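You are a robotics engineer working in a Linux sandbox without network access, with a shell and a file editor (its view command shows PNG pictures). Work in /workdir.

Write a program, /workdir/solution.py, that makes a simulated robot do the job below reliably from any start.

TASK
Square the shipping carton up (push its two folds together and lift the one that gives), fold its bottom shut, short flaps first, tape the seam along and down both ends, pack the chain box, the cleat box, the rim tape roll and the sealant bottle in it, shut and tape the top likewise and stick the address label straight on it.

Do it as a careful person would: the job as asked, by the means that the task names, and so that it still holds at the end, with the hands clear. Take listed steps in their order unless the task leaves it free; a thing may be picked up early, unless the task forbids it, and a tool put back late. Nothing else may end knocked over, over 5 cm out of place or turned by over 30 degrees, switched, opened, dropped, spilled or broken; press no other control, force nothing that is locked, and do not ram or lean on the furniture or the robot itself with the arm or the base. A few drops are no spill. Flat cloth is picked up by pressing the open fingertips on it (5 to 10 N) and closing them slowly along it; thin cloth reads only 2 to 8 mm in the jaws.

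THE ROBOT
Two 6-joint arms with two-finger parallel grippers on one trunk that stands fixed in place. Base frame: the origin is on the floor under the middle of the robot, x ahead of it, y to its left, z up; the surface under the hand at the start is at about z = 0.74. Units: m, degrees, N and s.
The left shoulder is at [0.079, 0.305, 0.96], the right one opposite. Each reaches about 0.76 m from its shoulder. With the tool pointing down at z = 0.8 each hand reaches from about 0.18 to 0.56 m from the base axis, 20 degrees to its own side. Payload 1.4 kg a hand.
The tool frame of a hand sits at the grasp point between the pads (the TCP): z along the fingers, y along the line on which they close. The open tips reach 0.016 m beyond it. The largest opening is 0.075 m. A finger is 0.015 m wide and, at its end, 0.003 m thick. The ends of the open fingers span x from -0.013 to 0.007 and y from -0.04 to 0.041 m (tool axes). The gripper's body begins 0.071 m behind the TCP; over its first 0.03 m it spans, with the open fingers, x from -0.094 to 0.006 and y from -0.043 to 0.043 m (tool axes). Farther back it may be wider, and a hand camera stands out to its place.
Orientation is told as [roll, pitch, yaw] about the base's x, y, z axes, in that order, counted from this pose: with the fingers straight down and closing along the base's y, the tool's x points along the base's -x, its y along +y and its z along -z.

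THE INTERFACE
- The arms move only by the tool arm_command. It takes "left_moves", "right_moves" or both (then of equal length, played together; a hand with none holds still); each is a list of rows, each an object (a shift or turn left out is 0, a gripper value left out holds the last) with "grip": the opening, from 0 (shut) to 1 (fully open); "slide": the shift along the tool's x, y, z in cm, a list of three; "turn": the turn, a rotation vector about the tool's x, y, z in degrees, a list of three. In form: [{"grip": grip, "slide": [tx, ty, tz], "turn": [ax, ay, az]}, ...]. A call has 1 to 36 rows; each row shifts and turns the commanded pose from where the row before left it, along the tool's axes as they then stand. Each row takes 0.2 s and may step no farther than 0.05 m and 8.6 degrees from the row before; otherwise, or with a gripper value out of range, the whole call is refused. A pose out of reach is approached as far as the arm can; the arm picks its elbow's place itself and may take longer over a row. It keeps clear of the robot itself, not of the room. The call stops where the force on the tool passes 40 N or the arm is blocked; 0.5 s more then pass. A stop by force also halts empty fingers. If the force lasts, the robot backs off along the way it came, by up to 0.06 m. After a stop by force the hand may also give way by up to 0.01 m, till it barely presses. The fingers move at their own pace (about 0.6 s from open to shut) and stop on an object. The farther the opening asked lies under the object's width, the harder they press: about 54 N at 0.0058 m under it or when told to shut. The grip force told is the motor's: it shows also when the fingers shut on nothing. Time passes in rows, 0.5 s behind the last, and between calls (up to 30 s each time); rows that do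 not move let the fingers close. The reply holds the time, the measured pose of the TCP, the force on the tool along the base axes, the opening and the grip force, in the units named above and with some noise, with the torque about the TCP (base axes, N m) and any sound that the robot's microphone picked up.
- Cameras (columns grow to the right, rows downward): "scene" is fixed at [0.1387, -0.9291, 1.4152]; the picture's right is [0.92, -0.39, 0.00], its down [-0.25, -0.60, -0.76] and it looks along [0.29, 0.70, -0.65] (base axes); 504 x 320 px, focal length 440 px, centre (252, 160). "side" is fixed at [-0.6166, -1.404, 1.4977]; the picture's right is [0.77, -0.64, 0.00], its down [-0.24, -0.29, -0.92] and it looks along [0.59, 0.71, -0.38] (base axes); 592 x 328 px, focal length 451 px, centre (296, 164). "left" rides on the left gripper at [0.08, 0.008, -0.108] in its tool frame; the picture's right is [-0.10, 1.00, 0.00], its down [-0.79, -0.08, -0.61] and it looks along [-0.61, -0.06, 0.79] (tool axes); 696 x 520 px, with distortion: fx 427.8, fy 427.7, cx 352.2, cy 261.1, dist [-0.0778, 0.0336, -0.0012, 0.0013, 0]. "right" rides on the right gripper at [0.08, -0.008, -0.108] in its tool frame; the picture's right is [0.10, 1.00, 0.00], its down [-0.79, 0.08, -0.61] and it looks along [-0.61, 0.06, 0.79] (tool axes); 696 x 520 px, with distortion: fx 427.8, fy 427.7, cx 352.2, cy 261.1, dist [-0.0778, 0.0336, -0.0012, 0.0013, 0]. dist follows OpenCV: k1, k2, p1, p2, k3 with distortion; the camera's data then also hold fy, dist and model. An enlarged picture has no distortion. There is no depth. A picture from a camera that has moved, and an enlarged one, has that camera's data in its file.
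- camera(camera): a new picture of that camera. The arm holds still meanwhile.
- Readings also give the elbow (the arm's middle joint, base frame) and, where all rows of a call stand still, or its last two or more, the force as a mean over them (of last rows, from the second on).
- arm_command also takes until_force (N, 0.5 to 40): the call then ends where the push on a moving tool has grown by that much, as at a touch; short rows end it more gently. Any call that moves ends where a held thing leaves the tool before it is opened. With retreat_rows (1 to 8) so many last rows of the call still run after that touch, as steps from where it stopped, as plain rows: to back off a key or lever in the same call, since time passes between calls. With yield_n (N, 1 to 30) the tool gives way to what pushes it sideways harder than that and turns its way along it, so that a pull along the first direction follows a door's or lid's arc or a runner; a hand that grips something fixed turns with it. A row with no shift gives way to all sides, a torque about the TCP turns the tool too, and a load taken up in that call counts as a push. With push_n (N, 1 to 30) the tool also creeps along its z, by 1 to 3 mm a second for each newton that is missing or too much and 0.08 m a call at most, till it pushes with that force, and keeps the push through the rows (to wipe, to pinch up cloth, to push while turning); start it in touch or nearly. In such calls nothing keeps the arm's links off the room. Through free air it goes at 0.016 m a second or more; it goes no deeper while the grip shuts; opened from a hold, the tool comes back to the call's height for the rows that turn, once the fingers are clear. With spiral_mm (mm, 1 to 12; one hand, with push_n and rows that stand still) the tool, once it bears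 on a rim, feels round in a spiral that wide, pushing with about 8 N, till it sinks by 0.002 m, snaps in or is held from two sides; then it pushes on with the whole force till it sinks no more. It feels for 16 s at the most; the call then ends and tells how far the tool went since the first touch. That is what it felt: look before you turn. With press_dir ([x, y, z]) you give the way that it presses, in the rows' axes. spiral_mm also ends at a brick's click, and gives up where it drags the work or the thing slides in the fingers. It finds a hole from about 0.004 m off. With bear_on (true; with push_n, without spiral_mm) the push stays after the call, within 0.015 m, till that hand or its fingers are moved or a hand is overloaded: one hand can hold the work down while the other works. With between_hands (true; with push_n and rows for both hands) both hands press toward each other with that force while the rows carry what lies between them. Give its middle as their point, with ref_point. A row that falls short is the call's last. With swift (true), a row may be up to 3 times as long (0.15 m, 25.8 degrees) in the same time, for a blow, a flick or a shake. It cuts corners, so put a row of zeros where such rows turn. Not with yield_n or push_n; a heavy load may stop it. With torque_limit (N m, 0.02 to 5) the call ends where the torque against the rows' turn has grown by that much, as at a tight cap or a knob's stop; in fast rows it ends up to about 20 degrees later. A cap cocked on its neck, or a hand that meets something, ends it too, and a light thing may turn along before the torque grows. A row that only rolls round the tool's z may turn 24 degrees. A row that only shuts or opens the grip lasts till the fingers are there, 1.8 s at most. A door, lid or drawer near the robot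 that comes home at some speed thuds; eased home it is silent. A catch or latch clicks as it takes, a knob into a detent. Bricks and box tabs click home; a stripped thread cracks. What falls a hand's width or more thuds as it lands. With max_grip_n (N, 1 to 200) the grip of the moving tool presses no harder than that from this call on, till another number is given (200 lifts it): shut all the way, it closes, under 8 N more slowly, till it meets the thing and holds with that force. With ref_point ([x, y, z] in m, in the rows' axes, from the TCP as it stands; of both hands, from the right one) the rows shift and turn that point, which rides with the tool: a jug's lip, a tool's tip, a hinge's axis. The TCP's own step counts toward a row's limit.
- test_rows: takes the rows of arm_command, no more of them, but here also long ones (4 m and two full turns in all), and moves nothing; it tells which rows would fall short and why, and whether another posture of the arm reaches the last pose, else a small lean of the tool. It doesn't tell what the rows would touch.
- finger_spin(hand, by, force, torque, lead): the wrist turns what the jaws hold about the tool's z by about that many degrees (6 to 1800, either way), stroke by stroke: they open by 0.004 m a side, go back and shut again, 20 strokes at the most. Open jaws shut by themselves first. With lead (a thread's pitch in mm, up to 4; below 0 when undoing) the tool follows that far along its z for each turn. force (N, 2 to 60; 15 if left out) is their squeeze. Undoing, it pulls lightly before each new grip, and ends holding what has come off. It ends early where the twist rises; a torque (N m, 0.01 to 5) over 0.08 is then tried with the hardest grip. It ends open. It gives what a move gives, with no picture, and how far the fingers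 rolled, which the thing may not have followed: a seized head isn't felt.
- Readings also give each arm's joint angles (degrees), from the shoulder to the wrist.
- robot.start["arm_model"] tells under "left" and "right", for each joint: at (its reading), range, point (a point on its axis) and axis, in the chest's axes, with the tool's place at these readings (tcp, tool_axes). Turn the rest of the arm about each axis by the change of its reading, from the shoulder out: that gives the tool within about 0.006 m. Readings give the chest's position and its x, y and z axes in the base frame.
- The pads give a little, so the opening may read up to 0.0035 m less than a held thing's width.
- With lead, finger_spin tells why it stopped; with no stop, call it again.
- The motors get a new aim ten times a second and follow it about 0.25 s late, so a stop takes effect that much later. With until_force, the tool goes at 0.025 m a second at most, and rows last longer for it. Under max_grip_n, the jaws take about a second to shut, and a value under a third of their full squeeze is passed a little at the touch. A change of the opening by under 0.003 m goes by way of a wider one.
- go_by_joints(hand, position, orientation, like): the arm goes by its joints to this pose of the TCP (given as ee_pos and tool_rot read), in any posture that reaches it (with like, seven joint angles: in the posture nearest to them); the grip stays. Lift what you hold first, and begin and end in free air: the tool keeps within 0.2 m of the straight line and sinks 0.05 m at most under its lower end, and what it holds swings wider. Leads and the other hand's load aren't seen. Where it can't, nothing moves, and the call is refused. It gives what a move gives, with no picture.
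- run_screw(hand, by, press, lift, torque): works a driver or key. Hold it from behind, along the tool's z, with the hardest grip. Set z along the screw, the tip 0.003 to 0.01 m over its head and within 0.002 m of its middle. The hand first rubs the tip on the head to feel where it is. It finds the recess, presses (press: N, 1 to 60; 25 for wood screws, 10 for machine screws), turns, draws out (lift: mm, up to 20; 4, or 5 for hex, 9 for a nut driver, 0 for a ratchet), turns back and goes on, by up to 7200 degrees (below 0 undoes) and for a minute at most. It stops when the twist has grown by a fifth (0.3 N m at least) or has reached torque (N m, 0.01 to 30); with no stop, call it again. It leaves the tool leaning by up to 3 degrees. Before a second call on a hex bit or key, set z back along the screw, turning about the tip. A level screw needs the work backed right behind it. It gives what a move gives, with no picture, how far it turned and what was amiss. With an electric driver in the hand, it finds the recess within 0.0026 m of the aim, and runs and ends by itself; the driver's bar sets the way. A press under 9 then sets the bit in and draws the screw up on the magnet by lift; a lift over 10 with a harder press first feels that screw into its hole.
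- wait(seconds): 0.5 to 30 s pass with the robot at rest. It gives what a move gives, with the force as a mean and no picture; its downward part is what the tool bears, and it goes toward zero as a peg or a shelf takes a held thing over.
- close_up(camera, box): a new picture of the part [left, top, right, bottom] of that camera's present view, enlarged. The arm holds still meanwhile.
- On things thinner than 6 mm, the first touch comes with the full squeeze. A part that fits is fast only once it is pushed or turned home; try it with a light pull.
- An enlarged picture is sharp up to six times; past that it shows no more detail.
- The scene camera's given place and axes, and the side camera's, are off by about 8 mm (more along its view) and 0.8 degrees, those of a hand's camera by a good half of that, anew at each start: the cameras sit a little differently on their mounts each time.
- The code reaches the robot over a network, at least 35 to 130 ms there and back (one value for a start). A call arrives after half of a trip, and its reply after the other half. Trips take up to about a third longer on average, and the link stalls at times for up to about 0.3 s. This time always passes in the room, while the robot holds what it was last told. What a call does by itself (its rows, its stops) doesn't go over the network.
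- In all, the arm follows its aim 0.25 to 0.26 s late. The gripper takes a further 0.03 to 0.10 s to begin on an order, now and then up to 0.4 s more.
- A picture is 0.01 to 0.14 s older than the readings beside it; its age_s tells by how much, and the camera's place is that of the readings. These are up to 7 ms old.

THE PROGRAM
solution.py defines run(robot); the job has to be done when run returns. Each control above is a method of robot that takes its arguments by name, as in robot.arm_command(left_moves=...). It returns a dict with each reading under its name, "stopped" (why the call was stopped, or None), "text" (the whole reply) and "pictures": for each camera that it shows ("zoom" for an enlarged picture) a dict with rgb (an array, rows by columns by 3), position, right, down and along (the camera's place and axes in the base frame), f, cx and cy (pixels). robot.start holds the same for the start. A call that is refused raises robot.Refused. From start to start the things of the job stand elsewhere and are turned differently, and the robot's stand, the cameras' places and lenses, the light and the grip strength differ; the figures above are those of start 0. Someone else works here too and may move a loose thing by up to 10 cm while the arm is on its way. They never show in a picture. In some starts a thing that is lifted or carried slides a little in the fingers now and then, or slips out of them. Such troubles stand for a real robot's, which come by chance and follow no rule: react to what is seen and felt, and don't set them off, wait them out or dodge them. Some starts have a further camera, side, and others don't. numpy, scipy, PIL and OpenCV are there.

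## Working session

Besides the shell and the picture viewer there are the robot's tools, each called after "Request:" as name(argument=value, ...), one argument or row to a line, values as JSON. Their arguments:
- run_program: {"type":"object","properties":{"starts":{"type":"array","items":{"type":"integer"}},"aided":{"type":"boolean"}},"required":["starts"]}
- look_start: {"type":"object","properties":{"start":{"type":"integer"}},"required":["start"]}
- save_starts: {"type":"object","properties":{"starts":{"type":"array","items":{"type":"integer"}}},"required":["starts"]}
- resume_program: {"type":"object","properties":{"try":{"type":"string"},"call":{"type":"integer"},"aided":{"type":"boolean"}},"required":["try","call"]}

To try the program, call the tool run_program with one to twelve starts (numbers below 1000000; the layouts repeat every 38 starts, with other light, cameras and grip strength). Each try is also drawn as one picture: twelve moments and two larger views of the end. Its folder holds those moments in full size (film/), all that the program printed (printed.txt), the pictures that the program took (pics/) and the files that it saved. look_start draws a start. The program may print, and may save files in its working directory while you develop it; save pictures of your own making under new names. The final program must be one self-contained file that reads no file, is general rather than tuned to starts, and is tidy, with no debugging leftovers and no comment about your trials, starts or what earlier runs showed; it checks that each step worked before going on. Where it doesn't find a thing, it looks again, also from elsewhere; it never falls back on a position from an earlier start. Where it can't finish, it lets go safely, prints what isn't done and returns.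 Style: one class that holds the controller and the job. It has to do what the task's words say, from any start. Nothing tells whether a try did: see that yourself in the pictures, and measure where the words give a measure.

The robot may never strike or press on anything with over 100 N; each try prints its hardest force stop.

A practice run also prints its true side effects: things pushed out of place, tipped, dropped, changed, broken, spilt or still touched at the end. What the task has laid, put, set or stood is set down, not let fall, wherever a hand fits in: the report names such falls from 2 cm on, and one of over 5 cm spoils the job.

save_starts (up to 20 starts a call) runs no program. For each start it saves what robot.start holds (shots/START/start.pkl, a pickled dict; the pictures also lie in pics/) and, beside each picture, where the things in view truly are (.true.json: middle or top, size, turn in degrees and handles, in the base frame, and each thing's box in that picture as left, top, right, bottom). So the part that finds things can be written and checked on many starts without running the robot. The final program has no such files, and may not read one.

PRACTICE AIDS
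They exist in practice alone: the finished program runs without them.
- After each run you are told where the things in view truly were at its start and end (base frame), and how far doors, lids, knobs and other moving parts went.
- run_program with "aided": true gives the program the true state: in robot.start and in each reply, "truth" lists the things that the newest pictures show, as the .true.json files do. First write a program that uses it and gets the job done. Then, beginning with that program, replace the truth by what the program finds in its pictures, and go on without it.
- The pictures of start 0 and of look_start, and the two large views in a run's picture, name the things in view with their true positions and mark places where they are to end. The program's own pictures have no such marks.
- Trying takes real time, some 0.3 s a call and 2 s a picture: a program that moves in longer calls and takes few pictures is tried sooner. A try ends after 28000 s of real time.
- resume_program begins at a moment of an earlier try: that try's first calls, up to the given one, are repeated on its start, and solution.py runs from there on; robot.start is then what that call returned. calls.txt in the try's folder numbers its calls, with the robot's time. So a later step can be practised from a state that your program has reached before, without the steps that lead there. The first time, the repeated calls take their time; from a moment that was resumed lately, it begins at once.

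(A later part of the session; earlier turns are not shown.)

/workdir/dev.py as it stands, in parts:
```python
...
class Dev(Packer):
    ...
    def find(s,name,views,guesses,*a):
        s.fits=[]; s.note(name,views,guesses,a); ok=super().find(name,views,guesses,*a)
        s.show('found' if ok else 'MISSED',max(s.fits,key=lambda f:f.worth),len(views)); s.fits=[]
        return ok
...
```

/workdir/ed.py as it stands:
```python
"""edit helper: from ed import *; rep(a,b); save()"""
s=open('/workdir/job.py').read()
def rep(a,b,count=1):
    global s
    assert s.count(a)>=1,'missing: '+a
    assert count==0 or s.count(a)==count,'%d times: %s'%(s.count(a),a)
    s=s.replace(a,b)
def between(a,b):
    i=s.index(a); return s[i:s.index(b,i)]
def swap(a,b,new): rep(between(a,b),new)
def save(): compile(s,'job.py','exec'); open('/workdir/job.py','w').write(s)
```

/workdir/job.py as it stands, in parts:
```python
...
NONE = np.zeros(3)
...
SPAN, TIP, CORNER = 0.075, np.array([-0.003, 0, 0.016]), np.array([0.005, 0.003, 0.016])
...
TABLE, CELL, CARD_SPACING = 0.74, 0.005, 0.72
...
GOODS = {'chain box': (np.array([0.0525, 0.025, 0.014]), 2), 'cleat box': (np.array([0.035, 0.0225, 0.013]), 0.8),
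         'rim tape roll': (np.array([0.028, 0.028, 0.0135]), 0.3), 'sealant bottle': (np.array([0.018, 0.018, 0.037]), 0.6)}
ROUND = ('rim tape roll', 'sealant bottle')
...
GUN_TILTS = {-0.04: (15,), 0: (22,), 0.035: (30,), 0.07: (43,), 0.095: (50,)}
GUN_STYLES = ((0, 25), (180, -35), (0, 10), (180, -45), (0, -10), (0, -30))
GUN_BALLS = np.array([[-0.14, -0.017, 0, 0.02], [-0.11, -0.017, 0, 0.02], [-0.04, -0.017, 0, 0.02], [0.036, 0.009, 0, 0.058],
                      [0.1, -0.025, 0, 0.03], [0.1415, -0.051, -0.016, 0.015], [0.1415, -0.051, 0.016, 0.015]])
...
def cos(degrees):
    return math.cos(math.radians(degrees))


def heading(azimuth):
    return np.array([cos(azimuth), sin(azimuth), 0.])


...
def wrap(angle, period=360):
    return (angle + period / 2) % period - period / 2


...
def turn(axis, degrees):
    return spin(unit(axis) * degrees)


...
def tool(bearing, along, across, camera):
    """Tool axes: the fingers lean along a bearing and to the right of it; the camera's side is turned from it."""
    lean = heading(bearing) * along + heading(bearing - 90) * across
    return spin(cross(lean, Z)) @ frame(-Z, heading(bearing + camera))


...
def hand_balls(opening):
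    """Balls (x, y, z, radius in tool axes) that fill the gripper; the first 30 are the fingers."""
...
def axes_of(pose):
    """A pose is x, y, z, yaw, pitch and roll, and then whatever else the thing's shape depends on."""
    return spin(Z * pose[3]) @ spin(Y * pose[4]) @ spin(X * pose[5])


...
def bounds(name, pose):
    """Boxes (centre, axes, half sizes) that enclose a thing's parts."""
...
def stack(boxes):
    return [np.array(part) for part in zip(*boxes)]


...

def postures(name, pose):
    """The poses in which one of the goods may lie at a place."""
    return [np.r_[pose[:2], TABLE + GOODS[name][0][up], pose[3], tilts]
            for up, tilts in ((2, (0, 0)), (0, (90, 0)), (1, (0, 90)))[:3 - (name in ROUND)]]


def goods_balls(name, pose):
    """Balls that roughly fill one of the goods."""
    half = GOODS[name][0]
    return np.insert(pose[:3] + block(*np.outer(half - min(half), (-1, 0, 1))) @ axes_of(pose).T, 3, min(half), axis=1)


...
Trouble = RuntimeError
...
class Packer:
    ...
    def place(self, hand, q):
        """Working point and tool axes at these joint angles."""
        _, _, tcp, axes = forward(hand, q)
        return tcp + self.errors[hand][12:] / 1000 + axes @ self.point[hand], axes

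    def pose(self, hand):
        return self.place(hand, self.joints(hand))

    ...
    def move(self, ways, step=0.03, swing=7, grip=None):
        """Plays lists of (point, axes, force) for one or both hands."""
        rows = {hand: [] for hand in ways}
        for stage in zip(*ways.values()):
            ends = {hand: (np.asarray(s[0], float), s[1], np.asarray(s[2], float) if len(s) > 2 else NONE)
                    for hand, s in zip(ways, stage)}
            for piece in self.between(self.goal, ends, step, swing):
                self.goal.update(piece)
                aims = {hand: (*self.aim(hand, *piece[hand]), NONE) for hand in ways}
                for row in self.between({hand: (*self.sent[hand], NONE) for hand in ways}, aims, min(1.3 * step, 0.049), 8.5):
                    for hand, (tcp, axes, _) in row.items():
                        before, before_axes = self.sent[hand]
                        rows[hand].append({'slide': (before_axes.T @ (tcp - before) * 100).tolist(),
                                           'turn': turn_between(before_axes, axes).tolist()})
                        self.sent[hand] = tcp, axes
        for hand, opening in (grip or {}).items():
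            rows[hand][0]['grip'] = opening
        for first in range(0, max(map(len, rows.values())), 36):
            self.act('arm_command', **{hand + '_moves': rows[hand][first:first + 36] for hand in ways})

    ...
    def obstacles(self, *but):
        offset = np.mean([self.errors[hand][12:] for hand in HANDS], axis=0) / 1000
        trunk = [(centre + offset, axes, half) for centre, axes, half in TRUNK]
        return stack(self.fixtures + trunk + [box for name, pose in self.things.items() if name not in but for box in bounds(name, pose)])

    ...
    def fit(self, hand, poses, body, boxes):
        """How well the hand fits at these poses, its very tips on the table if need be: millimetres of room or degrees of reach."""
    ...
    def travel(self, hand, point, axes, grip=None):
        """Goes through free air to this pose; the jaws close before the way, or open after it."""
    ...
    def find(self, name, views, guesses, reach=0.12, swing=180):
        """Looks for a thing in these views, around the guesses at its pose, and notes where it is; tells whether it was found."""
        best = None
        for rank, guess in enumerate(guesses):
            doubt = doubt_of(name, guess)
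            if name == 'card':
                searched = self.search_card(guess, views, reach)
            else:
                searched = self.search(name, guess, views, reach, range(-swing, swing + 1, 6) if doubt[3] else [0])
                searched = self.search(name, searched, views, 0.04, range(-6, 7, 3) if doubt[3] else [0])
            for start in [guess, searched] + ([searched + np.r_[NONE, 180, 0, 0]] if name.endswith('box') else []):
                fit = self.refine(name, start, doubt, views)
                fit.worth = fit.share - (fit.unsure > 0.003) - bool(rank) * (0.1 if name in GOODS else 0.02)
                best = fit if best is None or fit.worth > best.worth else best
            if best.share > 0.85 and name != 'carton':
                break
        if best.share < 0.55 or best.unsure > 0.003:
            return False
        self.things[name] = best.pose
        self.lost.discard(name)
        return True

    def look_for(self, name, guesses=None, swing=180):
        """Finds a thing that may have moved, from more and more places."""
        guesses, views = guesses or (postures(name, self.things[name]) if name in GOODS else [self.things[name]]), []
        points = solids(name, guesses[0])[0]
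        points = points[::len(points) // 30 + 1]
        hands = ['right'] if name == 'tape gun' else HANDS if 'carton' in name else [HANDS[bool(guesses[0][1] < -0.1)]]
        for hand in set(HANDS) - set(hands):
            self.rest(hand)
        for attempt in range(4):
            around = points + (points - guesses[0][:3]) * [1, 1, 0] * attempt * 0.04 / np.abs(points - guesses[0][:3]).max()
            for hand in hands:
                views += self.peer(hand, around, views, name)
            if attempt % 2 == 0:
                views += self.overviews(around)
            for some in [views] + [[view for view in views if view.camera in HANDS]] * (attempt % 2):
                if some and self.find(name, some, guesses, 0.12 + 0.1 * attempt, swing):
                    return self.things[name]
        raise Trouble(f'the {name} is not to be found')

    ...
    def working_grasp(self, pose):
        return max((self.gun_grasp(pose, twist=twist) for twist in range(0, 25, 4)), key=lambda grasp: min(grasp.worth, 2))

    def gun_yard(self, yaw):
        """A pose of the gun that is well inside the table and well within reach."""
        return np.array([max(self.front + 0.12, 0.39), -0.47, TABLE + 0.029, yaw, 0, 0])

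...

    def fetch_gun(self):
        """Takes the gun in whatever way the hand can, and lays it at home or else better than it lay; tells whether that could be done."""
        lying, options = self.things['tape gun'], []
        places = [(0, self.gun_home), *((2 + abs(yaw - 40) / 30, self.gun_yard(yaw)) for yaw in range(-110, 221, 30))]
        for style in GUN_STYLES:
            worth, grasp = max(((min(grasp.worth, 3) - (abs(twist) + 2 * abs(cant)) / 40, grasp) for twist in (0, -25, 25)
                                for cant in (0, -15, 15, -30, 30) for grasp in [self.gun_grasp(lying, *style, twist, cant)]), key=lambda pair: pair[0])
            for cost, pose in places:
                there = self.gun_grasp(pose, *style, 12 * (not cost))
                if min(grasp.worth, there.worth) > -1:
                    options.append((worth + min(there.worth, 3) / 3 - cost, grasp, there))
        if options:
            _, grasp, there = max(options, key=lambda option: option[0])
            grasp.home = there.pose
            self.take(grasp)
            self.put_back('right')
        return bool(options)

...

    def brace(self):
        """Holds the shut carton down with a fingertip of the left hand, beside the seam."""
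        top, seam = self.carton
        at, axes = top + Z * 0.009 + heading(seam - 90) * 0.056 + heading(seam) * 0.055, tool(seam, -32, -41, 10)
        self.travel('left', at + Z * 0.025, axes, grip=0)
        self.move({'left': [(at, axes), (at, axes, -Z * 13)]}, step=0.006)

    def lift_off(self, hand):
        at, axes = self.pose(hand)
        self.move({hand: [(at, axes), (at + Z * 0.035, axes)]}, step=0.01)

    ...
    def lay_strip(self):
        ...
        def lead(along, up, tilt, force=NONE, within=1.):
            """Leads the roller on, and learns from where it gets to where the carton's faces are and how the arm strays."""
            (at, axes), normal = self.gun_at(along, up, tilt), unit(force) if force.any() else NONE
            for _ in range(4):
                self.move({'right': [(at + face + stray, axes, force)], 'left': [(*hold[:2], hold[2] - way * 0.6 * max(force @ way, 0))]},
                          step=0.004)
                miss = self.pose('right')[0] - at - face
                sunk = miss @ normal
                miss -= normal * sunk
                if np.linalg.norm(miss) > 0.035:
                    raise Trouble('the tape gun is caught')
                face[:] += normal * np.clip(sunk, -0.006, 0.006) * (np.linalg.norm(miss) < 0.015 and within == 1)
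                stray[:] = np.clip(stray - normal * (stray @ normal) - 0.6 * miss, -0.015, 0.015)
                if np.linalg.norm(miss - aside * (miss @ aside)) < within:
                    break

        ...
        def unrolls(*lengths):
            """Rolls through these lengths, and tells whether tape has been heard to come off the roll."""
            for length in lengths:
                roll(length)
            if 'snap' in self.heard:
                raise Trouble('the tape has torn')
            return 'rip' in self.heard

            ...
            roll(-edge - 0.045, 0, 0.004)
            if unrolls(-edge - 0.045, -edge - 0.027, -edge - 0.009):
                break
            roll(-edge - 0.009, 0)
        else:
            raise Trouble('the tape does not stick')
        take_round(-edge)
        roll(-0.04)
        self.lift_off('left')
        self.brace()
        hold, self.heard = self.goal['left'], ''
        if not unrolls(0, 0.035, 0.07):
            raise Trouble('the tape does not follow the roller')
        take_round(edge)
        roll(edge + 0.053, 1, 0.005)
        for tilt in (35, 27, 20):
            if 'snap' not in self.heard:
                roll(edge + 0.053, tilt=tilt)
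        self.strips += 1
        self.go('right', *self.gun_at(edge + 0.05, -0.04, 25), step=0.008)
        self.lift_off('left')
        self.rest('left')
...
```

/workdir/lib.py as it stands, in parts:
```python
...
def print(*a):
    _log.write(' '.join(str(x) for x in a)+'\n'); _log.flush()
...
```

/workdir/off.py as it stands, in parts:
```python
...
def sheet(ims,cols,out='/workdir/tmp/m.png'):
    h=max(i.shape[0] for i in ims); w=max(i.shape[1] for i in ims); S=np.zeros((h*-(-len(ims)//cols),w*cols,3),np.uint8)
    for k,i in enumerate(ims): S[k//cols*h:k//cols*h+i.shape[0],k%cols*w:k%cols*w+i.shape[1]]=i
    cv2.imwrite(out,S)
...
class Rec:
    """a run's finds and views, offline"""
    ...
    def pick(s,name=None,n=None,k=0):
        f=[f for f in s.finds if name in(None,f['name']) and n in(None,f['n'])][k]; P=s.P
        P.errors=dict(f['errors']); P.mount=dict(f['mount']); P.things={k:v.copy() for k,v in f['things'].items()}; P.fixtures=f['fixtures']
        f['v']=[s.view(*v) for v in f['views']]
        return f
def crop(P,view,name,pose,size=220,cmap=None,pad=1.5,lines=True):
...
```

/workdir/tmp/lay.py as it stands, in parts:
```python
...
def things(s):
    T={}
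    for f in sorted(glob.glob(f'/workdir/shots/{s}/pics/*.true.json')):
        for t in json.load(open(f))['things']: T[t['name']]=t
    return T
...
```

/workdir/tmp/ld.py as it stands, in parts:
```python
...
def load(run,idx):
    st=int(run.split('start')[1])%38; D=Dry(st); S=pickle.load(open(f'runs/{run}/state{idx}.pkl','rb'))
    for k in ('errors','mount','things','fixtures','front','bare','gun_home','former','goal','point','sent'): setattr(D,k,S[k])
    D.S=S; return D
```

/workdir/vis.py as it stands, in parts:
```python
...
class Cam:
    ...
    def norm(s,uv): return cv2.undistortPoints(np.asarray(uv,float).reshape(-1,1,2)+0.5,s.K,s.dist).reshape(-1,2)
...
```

```bash
cd /workdir; cat > e1.py <<'EOF'
from ed import *
swap('''    def brace(self):''','''    def lift_off''','''    def brace(self, along, aside, lean, force):
        """Holds the shut carton down with a fingertip of the left hand, this far along and beside the seam."""
        top, seam = self.carton
        at, axes = top + Z * 0.009 + heading(seam) * along + heading(seam - 90) * aside, tool(seam, *lean)
        self.lift_off('left')
        self.travel('left', at + Z * 0.025, axes, grip=0)
        self.move({'left': [(at, axes), (at, axes, -Z * force)]}, step=0.006)
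        return self.goal['left']

''')
rep('''        self.lift_off('left')
        self.brace()
        hold, self.heard = self.goal['left'], ''
        if not unrolls(0, 0.035, 0.07):
            raise Trouble('the tape does not follow the roller')
''','''        hold, self.heard = self.brace(*BRACES[0]), ''
        if not unrolls(0, 0.035, 0.07):
            raise Trouble('the tape does not follow the roller')
        hold = self.brace(*BRACES[1])
''')
rep("hold[2] - way * 0.6 * max(force @ way, 0))]},","hold[2] - way * max(0.6 * force @ way, -2))]},")
rep('''GUN_STYLES = (''','''# Where and how the left hand holds the carton (see brace): clear of the gun as it passes, then behind it and near the seam.
BRACES = ((0.03, 0.056, (-35, -40, 0), 12), (-0.012, 0.022, (-38, -47, 0), 11.5))
# The height, pitch and roll at which it can lie: on its plate, on the rim of its roll or on its roller.
GUN_POSTURES = ((0.029, 0, 0), (0.05, -21.6, -90), (0.046, -6.8, 90))
GUN_STYLES = (''')
swap('''def postures(name, pose):''','''def goods_balls''','''def postures(name, pose):
    """The poses in which a thing may lie at a place."""
    if name == 'tape gun':
        return [np.r_[pose[:2], TABLE + height, pose[3], tilts] for height, *tilts in GUN_POSTURES]
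    if name not in GOODS:
        return [pose]
    return [np.r_[pose[:2], TABLE + GOODS[name][0][up], pose[3], tilts]
            for up, tilts in ((2, (0, 0)), (0, (90, 0)), (1, (0, 90)))[:3 - (name in ROUND)]]


''')
rep("guesses or (postures(name, self.things[name]) if name in GOODS else [self.things[name]]), []","guesses or postures(name, self.things[name]), []")
rep("bool(rank) * (0.1 if name in GOODS else 0.02)","bool(rank) * (0.02 if name == 'carton' else 0.1)")
rep("rows[hand][0]['grip'] = opening","rows[hand][0]['grip'] = min(opening, 1)")
rep('''    def fetch_gun(self):
        """Takes the gun in whatever way the hand can, and lays it at home or else better than it lay; tells whether that could be done."""
        lying, options = self.things['tape gun'], []
''','''    def topple_gun(self):
        """Takes the gun that stands on its edge by its roll, and tips it onto its plate in the yard; tells whether that could be done."""
        standing, body, options = self.things['tape gun'], hand_balls(SPAN), []
        balls = standing[:3] + GUN_BALLS[:, :3] @ axes_of(standing).T
        middle, boxes, others = balls[3], self.obstacles(), self.obstacles('tape gun')
        for lean, camera, sideways in itertools.product(range(-45, 46, 15), (0, 180), (0, -20, 20)):
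            axes = tool(standing[3], lean, sideways, camera)
            at, way = middle - axes[:, 2] * 0.018, axes[:, 2] * 0.08
            worth = min(self.fit('right', [(at, axes), (at - way, axes), (at + Z * 0.06, axes)], body, others if sideways else boxes), 3)
            cargo = np.c_[(balls - at) @ axes + TIP, GUN_BALLS[:, 3]]
            for yaw in range(-140, 191, 30) if worth > -6 else []:
                tipped = turn(Z, yaw) @ turn(X, -np.sign(standing[5]) * 42) @ turn(Z, -standing[3]) @ axes if not sideways else None
''')
save() if 0 else None
EOF
grep -n "rank\|self.find(" job.py | cut -c1-160
```

```text
963:        for rank, guess in enumerate(guesses):
972:                fit.worth = fit.share - (fit.unsure > 0.003) - bool(rank) * (0.1 if name in GOODS else 0.02)
997:                if some and self.find(name, some, guesses, 0.12 + 0.1 * attempt, swing):
1098:            if not self.find(name, views, [np.array(guess)], reach, swing):
```

```bash
cd /workdir; python3 - <<'EOF'
s=open('e1.py').read()
i=s.index("rep('''    def fetch_gun(self):")
s=s[:i].replace('''rep("bool(rank) * (0.1 if name in GOODS else 0.02)","bool(rank) * (0.02 if name == 'carton' else 0.1)")\n''','')
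s+='''
rep(\'\'\'    def fetch_gun(self):
        """Takes the gun in whatever way the hand can, and lays it at home or else better than it lay; tells whether that could be done."""
        lying, options = self.things['tape gun'], []
        places = [(0, self.gun_home), *((2 + abs(yaw - 40) / 30, self.gun_yard(yaw)) for yaw in range(-110, 221, 30))]
        for style in GUN_STYLES:
\'\'\',\'\'\'    def topplings(self, standing):
        """Ways to take the gun that stands on its edge by its roll, and to tip it in the yard so that it comes to lie on its plate."""
        balls, others = standing[:3] + GUN_BALLS[:, :3] @ axes_of(standing).T, self.obstacles('tape gun')
        boxes, middle, body = stack([*zip(*others), *bounds('tape gun', standing)[-2:]]), balls[3], hand_balls(SPAN)
        for lean, camera, cant in itertools.product(range(-45, 46, 15), (0, 180), (0, -16, 16)):
            hold = tool(standing[3], lean, 0, camera)
            axes = turn(heading(standing[3]), cant) @ hold
            at, way = middle - hold[:, 2] * 0.036 + axes[:, 2] * 0.018, axes[:, 2] * 0.08
            cargo = np.c_[(balls - middle) @ hold + Z * 0.018 + TIP, GUN_BALLS[:, 3]]
            grasp = SimpleNamespace(hand='right', name='tape gun', pose=(at, axes), home=None, way=way, width=0.054, opening=SPAN, play=SPAN,
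                                    squeeze=200, cargo=cargo, load=(4.5, cargo[3, :3]))
            worth = min(self.fit('right', [(at, axes), (at - way, axes), (at + Z * 0.06, axes)], body, boxes), 3)
            for yaw in range(-140, 191, 30) if worth > -4 else []:
                tipped = turn(Z, yaw) @ turn(X, -np.sign(standing[5]) * 42) @ turn(Z, -standing[3])
                point = np.r_[(self.gun_yard(yaw)[:3] + tipped @ (middle - standing[:3]))[:2], TABLE + 0.018 + (middle[2] - TABLE) * cos(42)]
                point, axes = point - tipped @ hold[:, 2] * 0.018, tipped @ hold
                if self.fit('right', [(point + by, axes) for by in (NONE, Z * 0.06, -axes[:, 2] * 0.08)], body, others) > 0:
                    yield worth - abs(cant) / 16 - abs(lean) / 60 - abs(yaw - 40) / 60, grasp, (point, axes)

    def carryings(self, lying):
        """Ways to take the gun that lies on its plate by its handle, and to lay it at home or else in the yard."""
        places = [(0, self.gun_home), *((2 + abs(yaw - 40) / 30, self.gun_yard(yaw)) for yaw in range(-110, 221, 30))]
        for style in GUN_STYLES:
\'\'\')
rep(\'\'\'                    options.append((worth + min(there.worth, 3) / 3 - cost, grasp, there))
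        if options:
            _, grasp, there = max(options, key=lambda option: option[0])
            grasp.home = there.pose
\'\'\',\'\'\'                    yield worth + min(there.worth, 3) / 3 - cost, grasp, there.pose

    def fetch_gun(self):
        """Takes the gun in whatever way the hand can, and lays it better than it lay; tells whether that could be done."""
        pose = self.things['tape gun']
        options = list(self.topplings(pose) if pose[5] else self.carryings(pose))
        if options:
            _, grasp, grasp.home = max(options, key=lambda option: option[0])
\'\'\')
rep(\'\'\'        for _ in range(4):
            grasp, home = self.working_grasp(self.look_for('tape gun')), self.working_grasp(self.gun_home)
            if grasp.worth > min(home.worth, 2) - 3:\'\'\',\'\'\'        for _ in range(5):
            pose = self.look_for('tape gun')
            grasp, home = self.working_grasp(pose), self.working_grasp(self.gun_home)
            if grasp.worth > min(home.worth, 2) - 3 and not pose[5]:\'\'\')
rep("if np.linalg.norm(off[:2]) < 0.04 and abs(wrap(off[3])) < 25:","if np.linalg.norm(off[:2]) < 0.04 and abs(wrap(off[3])) < 25 and not off[5]:")
rep("_, grasp, grasp.home = max(options, key=lambda option: option[0])","_, grasp, home = max(options, key=lambda option: option[0])\\n            grasp.home = home")
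save()
'''
open('e1.py','w').write(s)
EOF
python3 e1.py; cat off.py | cut -c1-220
```

```text
"""offline helpers"""
import sys,pickle,time,json,glob; sys.path.insert(0,'/workdir'); sys.path.insert(0,'/workdir/tmp')
from job import *
from lay import things
np.set_printoptions(precision=4,suppress=True,linewidth=200)
def fake(start): return Packer(SimpleNamespace(start=start))
def draw(P,view,items,scale=1,cmap=None):
    im=view.rgb[...,::-1].copy() if cmap is None else np.dstack([(colour_map(view,cmap)*255).astype(np.uint8)]*3)
    for c in cv2.findContours(255-view.free,cv2.RETR_LIST,cv2.CHAIN_APPROX_NONE)[0]: cv2.polylines(im,[c],True,(255,255,0),1)
    for name,pose in items:
        pl=P.camera_place(view); cs,parts=solids(name,pose); r=render(view.free.shape,pixels(view,pl,cs),cs,parts,pl[0])
        for c in cv2.findContours((r==2).astype(np.uint8),cv2.RETR_LIST,cv2.CHAIN_APPROX_NONE)[0]: cv2.polylines(im,[c],True,(255,0,255),1)
        for p in P.sight(name,pose,view,.004,P.obstacles(name)).at: cv2.circle(im,tuple(np.round(p).astype(int)),1,(0,255,0),-1)
    return cv2.resize(im,None,fx=scale,fy=scale,interpolation=cv2.INTER_AREA)
def sheet(ims,cols,out='/workdir/tmp/m.png'):
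    h=max(i.shape[0] for i in ims); w=max(i.shape[1] for i in ims); S=np.zeros((h*-(-len(ims)//cols),w*cols,3),np.uint8)
    for k,i in enumerate(ims): S[k//cols*h:k//cols*h+i.shape[0],k%cols*w:k%cols*w+i.shape[1]]=i
    cv2.imwrite(out,S)
def loads(path):
    out=[]
    with open(path,'rb') as f:
        while True:
            try: out.append(pickle.load(f))
            except EOFError: return out
class Rec:
    """a run's finds and views, offline"""
    def __init__(s,run):
        s.d=f'/workdir/runs/{run}'; s.finds=loads(s.d+'/finds.pkl'); s.metas=loads(s.d+'/views.pkl'); st=int(run.split('start')[1])
        try: s.start=pickle.load(open(s.d+'/start.pkl','rb'))
        except FileNotFoundError: s.start=pickle.load(open(f'/workdir/shots/{st}/start.pkl','rb'))
        s.P=fake(s.start); files=sorted(glob.glob(f'{s.d}/pics/*.png'),key=lambda f:int(f.split('/')[-1].split('_')[0])); files=[f for f in files if '/000_' not in f]
        s.metas=[m for k,m in enumerate(s.metas) if sum(o[0]==m[0] for o in s.metas)==1]; s.files=files
    def view(s,n,cam):
        P=s.P
        if n==0: P.reading=s.start; return P.view_of(cam,s.start['pictures'][cam])
        k=[k for k,m in enumerate(s.metas) if m[0]==n and m[1]==cam][0]; _,_,meta,P.reading=s.metas[k]
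        f=sorted(glob.glob(f'{s.d}/pics/*.png'),key=lambda f:int(f.split('/')[-1].split('_')[0]))[k-len(s.metas)]
        return P.view_of(cam,dict(meta,rgb=cv2.imread(f)[...,::-1].copy()))
    def pick(s,name=None,n=None,k=0):
        f=[f for f in s.finds if name in(None,f['name']) and n in(None,f['n'])][k]; P=s.P
        P.errors=dict(f['errors']); P.mount=dict(f['mount']); P.things={k:v.copy() for k,v in f['things'].items()}; P.fixtures=f['fixtures']
        f['v']=[s.view(*v) for v in f['views']]
        return f
def crop(P,view,name,pose,size=220,cmap=None,pad=1.5,lines=True):
    pl=P.camera_place(view); cs,parts=solids(name,pose); sp=pixels(view,pl,cs); H,W=view.free.shape
    c=(sp.max(0)+sp.min(0))/2; half=max(np.ptp(sp,axis=0).max()/2*pad,12)
    if not(0<c[0]<W and 0<c[1]<H): return None
    k=size/2/half; M=np.array([[k,0,size/2-k*c[0]],[0,k,size/2-k*c[1]]])
    src=view.rgb[...,::-1].copy() if cmap is None else np.dstack([(colour_map(view,cmap)*255).astype(np.uint8)]*3)
    im=cv2.warpAffine(src,M,(size,size),flags=cv2.INTER_LINEAR); T=lambda p:p@M[:,:2].T+M[:,2]
    if lines:
        r=render((size,size),T(sp),cs,parts,pl[0])
        for q in cv2.findContours((r==2).astype(np.uint8),cv2.RETR_LIST,cv2.CHAIN_APPROX_NONE)[0]: cv2.polylines(im,[q],True,(255,0,255),1)
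        s=P.sight(name,pose,view,.004,P.obstacles(name))
        for p in (T(s.at) if len(s.at) else []): cv2.circle(im,tuple(np.round(p).astype(int)),1,(0,255,0),-1)
        cv2.putText(im,'%d/%d'%(len(s.at),s.visible),(2,12),0,.45,(0,255,255),1)
    return im
def tpose(f,name):
    t=f['truth'][{'tape gun':'red tape gun'}.get(name,name)]; return np.r_[t['centre'],t['yaw'],0,0]
```

```bash
cd /workdir; cat > tmp/ge.py <<'EOF'
from off import *
R=Rec('082_start214')
S=pickle.load(open('runs/082_start214/state6.pkl','rb'))
for n in (398,400,413):
    f=R.pick('tape gun',n); P=R.P; t=time.time()
    g=postures('tape gun',P.things['tape gun'])
    fits=[]; orig=P.refine
    def refine(*a,**k):
        r=orig(*a,**k); fits.append((round(r.share,2),r.pose[5])); return r
    P.refine=refine
    ok=P.find('tape gun',f['v'],g); del P.refine
    print(n,ok,P.things['tape gun'],f['truth']['red tape gun']['centre'],f['truth']['red tape gun']['yaw'],[(float(a),int(b)) for a,b in fits],'%.1fs'%(time.time()-t))
    if n==400: sheet([c for v in f['v'] for c in [crop(P,v,'tape gun',P.things['tape gun'],300,pad=1.2)] if c is not None],4)
P.front=S['front']; P.gun_home=S['gun_home']
t=time.time(); o=list(P.topplings(P.things['tape gun'])); print(len(o),time.time()-t)
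if o:
    w,g,h=max(o,key=lambda x:x[0]); print(w,g.pose[0],g.pose[1][:,2],h[0],h[1][:,2])
for xy in ((.40,-.47),(.50,-.45),(.56,-.55),(.35,-.6),(.5,-.65)):
  for k in (1,2):
    row=[]
    for yaw in range(0,360,45):
        pose=postures('tape gun',np.r_[xy,0,yaw,0,0])[k]; P.things['tape gun']=pose
        o=list(P.topplings(pose)); row.append('%5.1f'%max(x[0] for x in o) if o else '  -  ')
    print(xy,k,*row)
EOF
./py tmp/ge.py
```

```text
398 True [  0.5881  -0.4924   0.79   145.1592 -21.6    -90.    ] [0.603, -0.496, 0.789] 144.0 [(0.06, 0), (0.26, 0), (0.09, -90), (0.93, -90)] 1.0s
400 True [  0.5882  -0.4928   0.7904 145.1022 -21.6    -90.    ] [0.603, -0.496, 0.789] 144.0 [(0.07, 0), (0.25, 0), (0.08, -90), (0.92, -90)] 1.0s
413 True [  0.5884  -0.4922   0.7901 144.8884 -21.6    -90.    ] [0.603, -0.496, 0.789] 144.0 [(0.07, 0), (0.27, 0), (0.07, -90), (0.92, -90)] 0.8s
3 0.012295246124267578
-7.129836324712128 [ 0.5573 -0.4644  0.8131] [ 0.3649  0.0689 -0.9285] [ 0.3562 -0.4418  0.8118] [ 0.0222 -0.6959 -0.7178]
(0.4, -0.47) 1   1.8   1.8   1.0   1.0   1.0   1.8   1.8   1.8
(0.4, -0.47) 2   3.0   3.0   3.0   2.5   2.5   3.0   3.0   3.0
(0.5, -0.45) 1   1.8   1.8   1.0   0.6   0.6   0.9   1.8   1.8
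(0.5, -0.45) 2   2.8   2.8   3.0   2.2   2.2   3.0   2.8   2.8
(0.56, -0.55) 1   1.8  -0.5  -7.1  -7.1  -7.1  -7.1   0.2   1.8
(0.56, -0.55) 2   2.2   1.8   2.0   1.5   1.5   2.0   2.2   2.2
(0.35, -0.6) 1   1.8   1.8   1.0   1.0   1.0   1.8   1.8   1.8
(0.35, -0.6) 2   2.8   3.0   2.5   2.5   2.5   3.0   2.8   2.8
(0.5, -0.65) 1   1.8  -1.4  -7.1  -7.1  -7.1  -7.1   1.8   1.8
(0.5, -0.65) 2   2.2   1.3   1.5   1.5   1.5  -1.7   2.2   2.2
```

View /workdir/tmp/m.png

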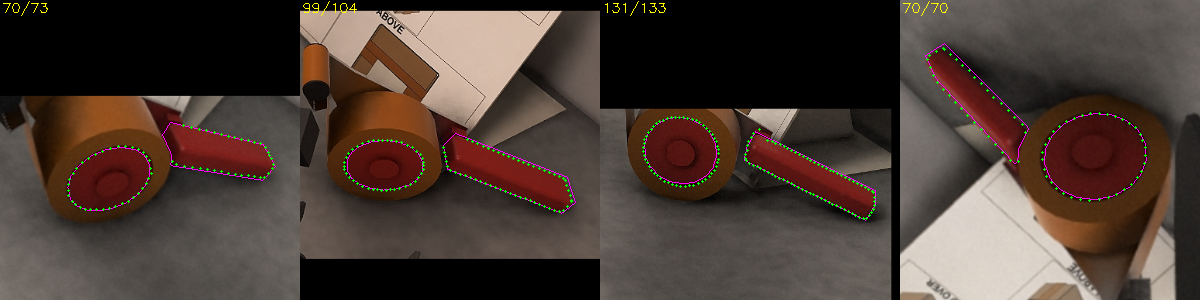

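```bash
cd /workdir; cat > e1.py <<'EOF'
from ed import *
swap('''        boxes, middle, body = stack([*zip(*others), *bounds('tape gun', standing)[-2:]])''','''    def carryings''','''        boxes, middle, body = stack([*zip(*others), *bounds('tape gun', standing)[-2:]]), balls[3], hand_balls(SPAN)
        for lean, camera, cant, behind in itertools.product(range(-48, 49, 8), (0, 180), (0, -16, 16), (0, 0.022)):
            hold = tool(standing[3], lean, 0, camera)
            held, axes = middle - hold[:, 2] * 0.018 - heading(standing[3]) * behind, turn(heading(standing[3]), cant) @ hold
            at, way = held + (axes[:, 2] - hold[:, 2]) * 0.018, axes[:, 2] * 0.08
            cargo = np.c_[(balls - held) @ hold + TIP, GUN_BALLS[:, 3]]
            grasp = SimpleNamespace(hand='right', name='tape gun', pose=(at, axes), home=None, way=way, width=0.054, opening=SPAN, play=SPAN,
                                    squeeze=200, cargo=cargo, load=(4.5, cargo[3, :3]))
            worth = min(self.fit('right', [(at, axes), (at - way, axes), (at + Z * 0.06, axes)], body, boxes), 3)
            for yaw in range(-140, 191, 30) if worth > -4 else []:
                tipped = turn(Z, yaw) @ turn(X, -np.sign(standing[5]) * 42) @ turn(Z, -standing[3])
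                roll = np.r_[(self.gun_yard(yaw)[:3] + tipped @ (middle - standing[:3]))[:2], TABLE + 0.018 + (middle[2] - TABLE) * cos(42)]
                point, axes = roll + tipped @ (held - middle), tipped @ hold
                if self.fit('right', [(point + by, axes) for by in (NONE, Z * 0.06, -axes[:, 2] * 0.08)], body, others) > 0:
                    yield worth - abs(cant) / 16 - abs(lean) / 60 - behind * 40 - abs(yaw - 40) / 60, grasp, (point, axes)

''')
save()
EOF
python3 e1.py; sed -i 's/for n in (398,400,413)/for n in (398,)/' tmp/ge.py; ./py tmp/ge.py | tail -12; sed -n '/def __init__/,/def call/p' dev.py | cut -c1-220; grep -n "def true_roller" -A6 dev.py | cut -c1-200
```

```text
8 0.038634538650512695
-1.9877016082849677 [ 0.57   -0.4797  0.8113] [ 0.3338 -0.2324 -0.9135] [ 0.3867 -0.4439  0.811 ] [-0.2068 -0.7045 -0.6789]
(0.4, -0.47) 1   1.8   1.8   1.0   1.0   1.0   1.7   1.8   1.8
(0.4, -0.47) 2   3.0   3.0   3.0   2.5   2.5   3.0   3.0   3.0
(0.5, -0.45) 1   1.8   1.8   1.0   0.9   0.9   0.9   1.8   1.8
(0.5, -0.45) 2   2.7   2.7   3.0   2.4   2.4   3.0   2.7   2.7
(0.56, -0.55) 1   1.8   0.2  -4.8  -2.0  -2.0  -4.8   0.8   1.8
(0.56, -0.55) 2   2.5   1.7   2.0   2.1   2.1   2.0   2.3   2.5
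(0.35, -0.6) 1   1.8   1.8   1.0   1.0   1.0   1.8   1.8   1.8
(0.35, -0.6) 2   2.9   3.0   2.5   2.5   2.5   3.0   2.9   2.9
(0.5, -0.65) 1   1.8  -0.2  -4.8  -2.0  -4.8  -4.8   1.8   1.8
(0.5, -0.65) 2   2.3   1.5   1.5   2.1   2.1  -1.7   2.2   2.5
    def __init__(s,robot,resume=None,**kw):
        s.truth={}; s.now={}; s.n=0; s.index=0; s.step=''
        super().__init__(robot)
        if resume:
            name,f,*new=resume; s.__dict__.update(pickle.load(open(f'/workdir/runs/{name}/state{f}.pkl','rb'))); s.first=(new or [f])[0]
            if s.gun_home is None: s.gun_home=s.things.get('tape gun')
            if s.former is None and 'carton' in s.things: s.former=s.things['carton'].copy()
            log('resumed',s.t,robot.start.get('t'))
        s.t0=time.time(); s.__dict__.update(kw); s.learn(robot.start); pickle.dump(robot.start,open('start.pkl','wb'))
    def learn(s,r):
        if 'truth' in r:
            s.now={t['name'].replace('shipping carton ',''):t for t in r['truth']}; s.truth.update(s.now)
    def call(s,control,**kw):
136:    def true_roller(s):
137-        g=s.now.get('red tape gun')
138-        if not g: return None
139-        c=np.array(g['centre']); h=np.array(g['handles'][0]); G0=s.pose('right')[1]@GUN_HOLD.T
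140-        gz=G0[:,2]; v=h-c; v=unit(v-gz*(v@gz)); gx=turn(gz,-np.degrees(np.arctan2(.017,.09)))@-v
141-        return c+np.column_stack([gx,cross(gz,gx),gz])@ROLLER+s.offset
142-    def gun(s):
```

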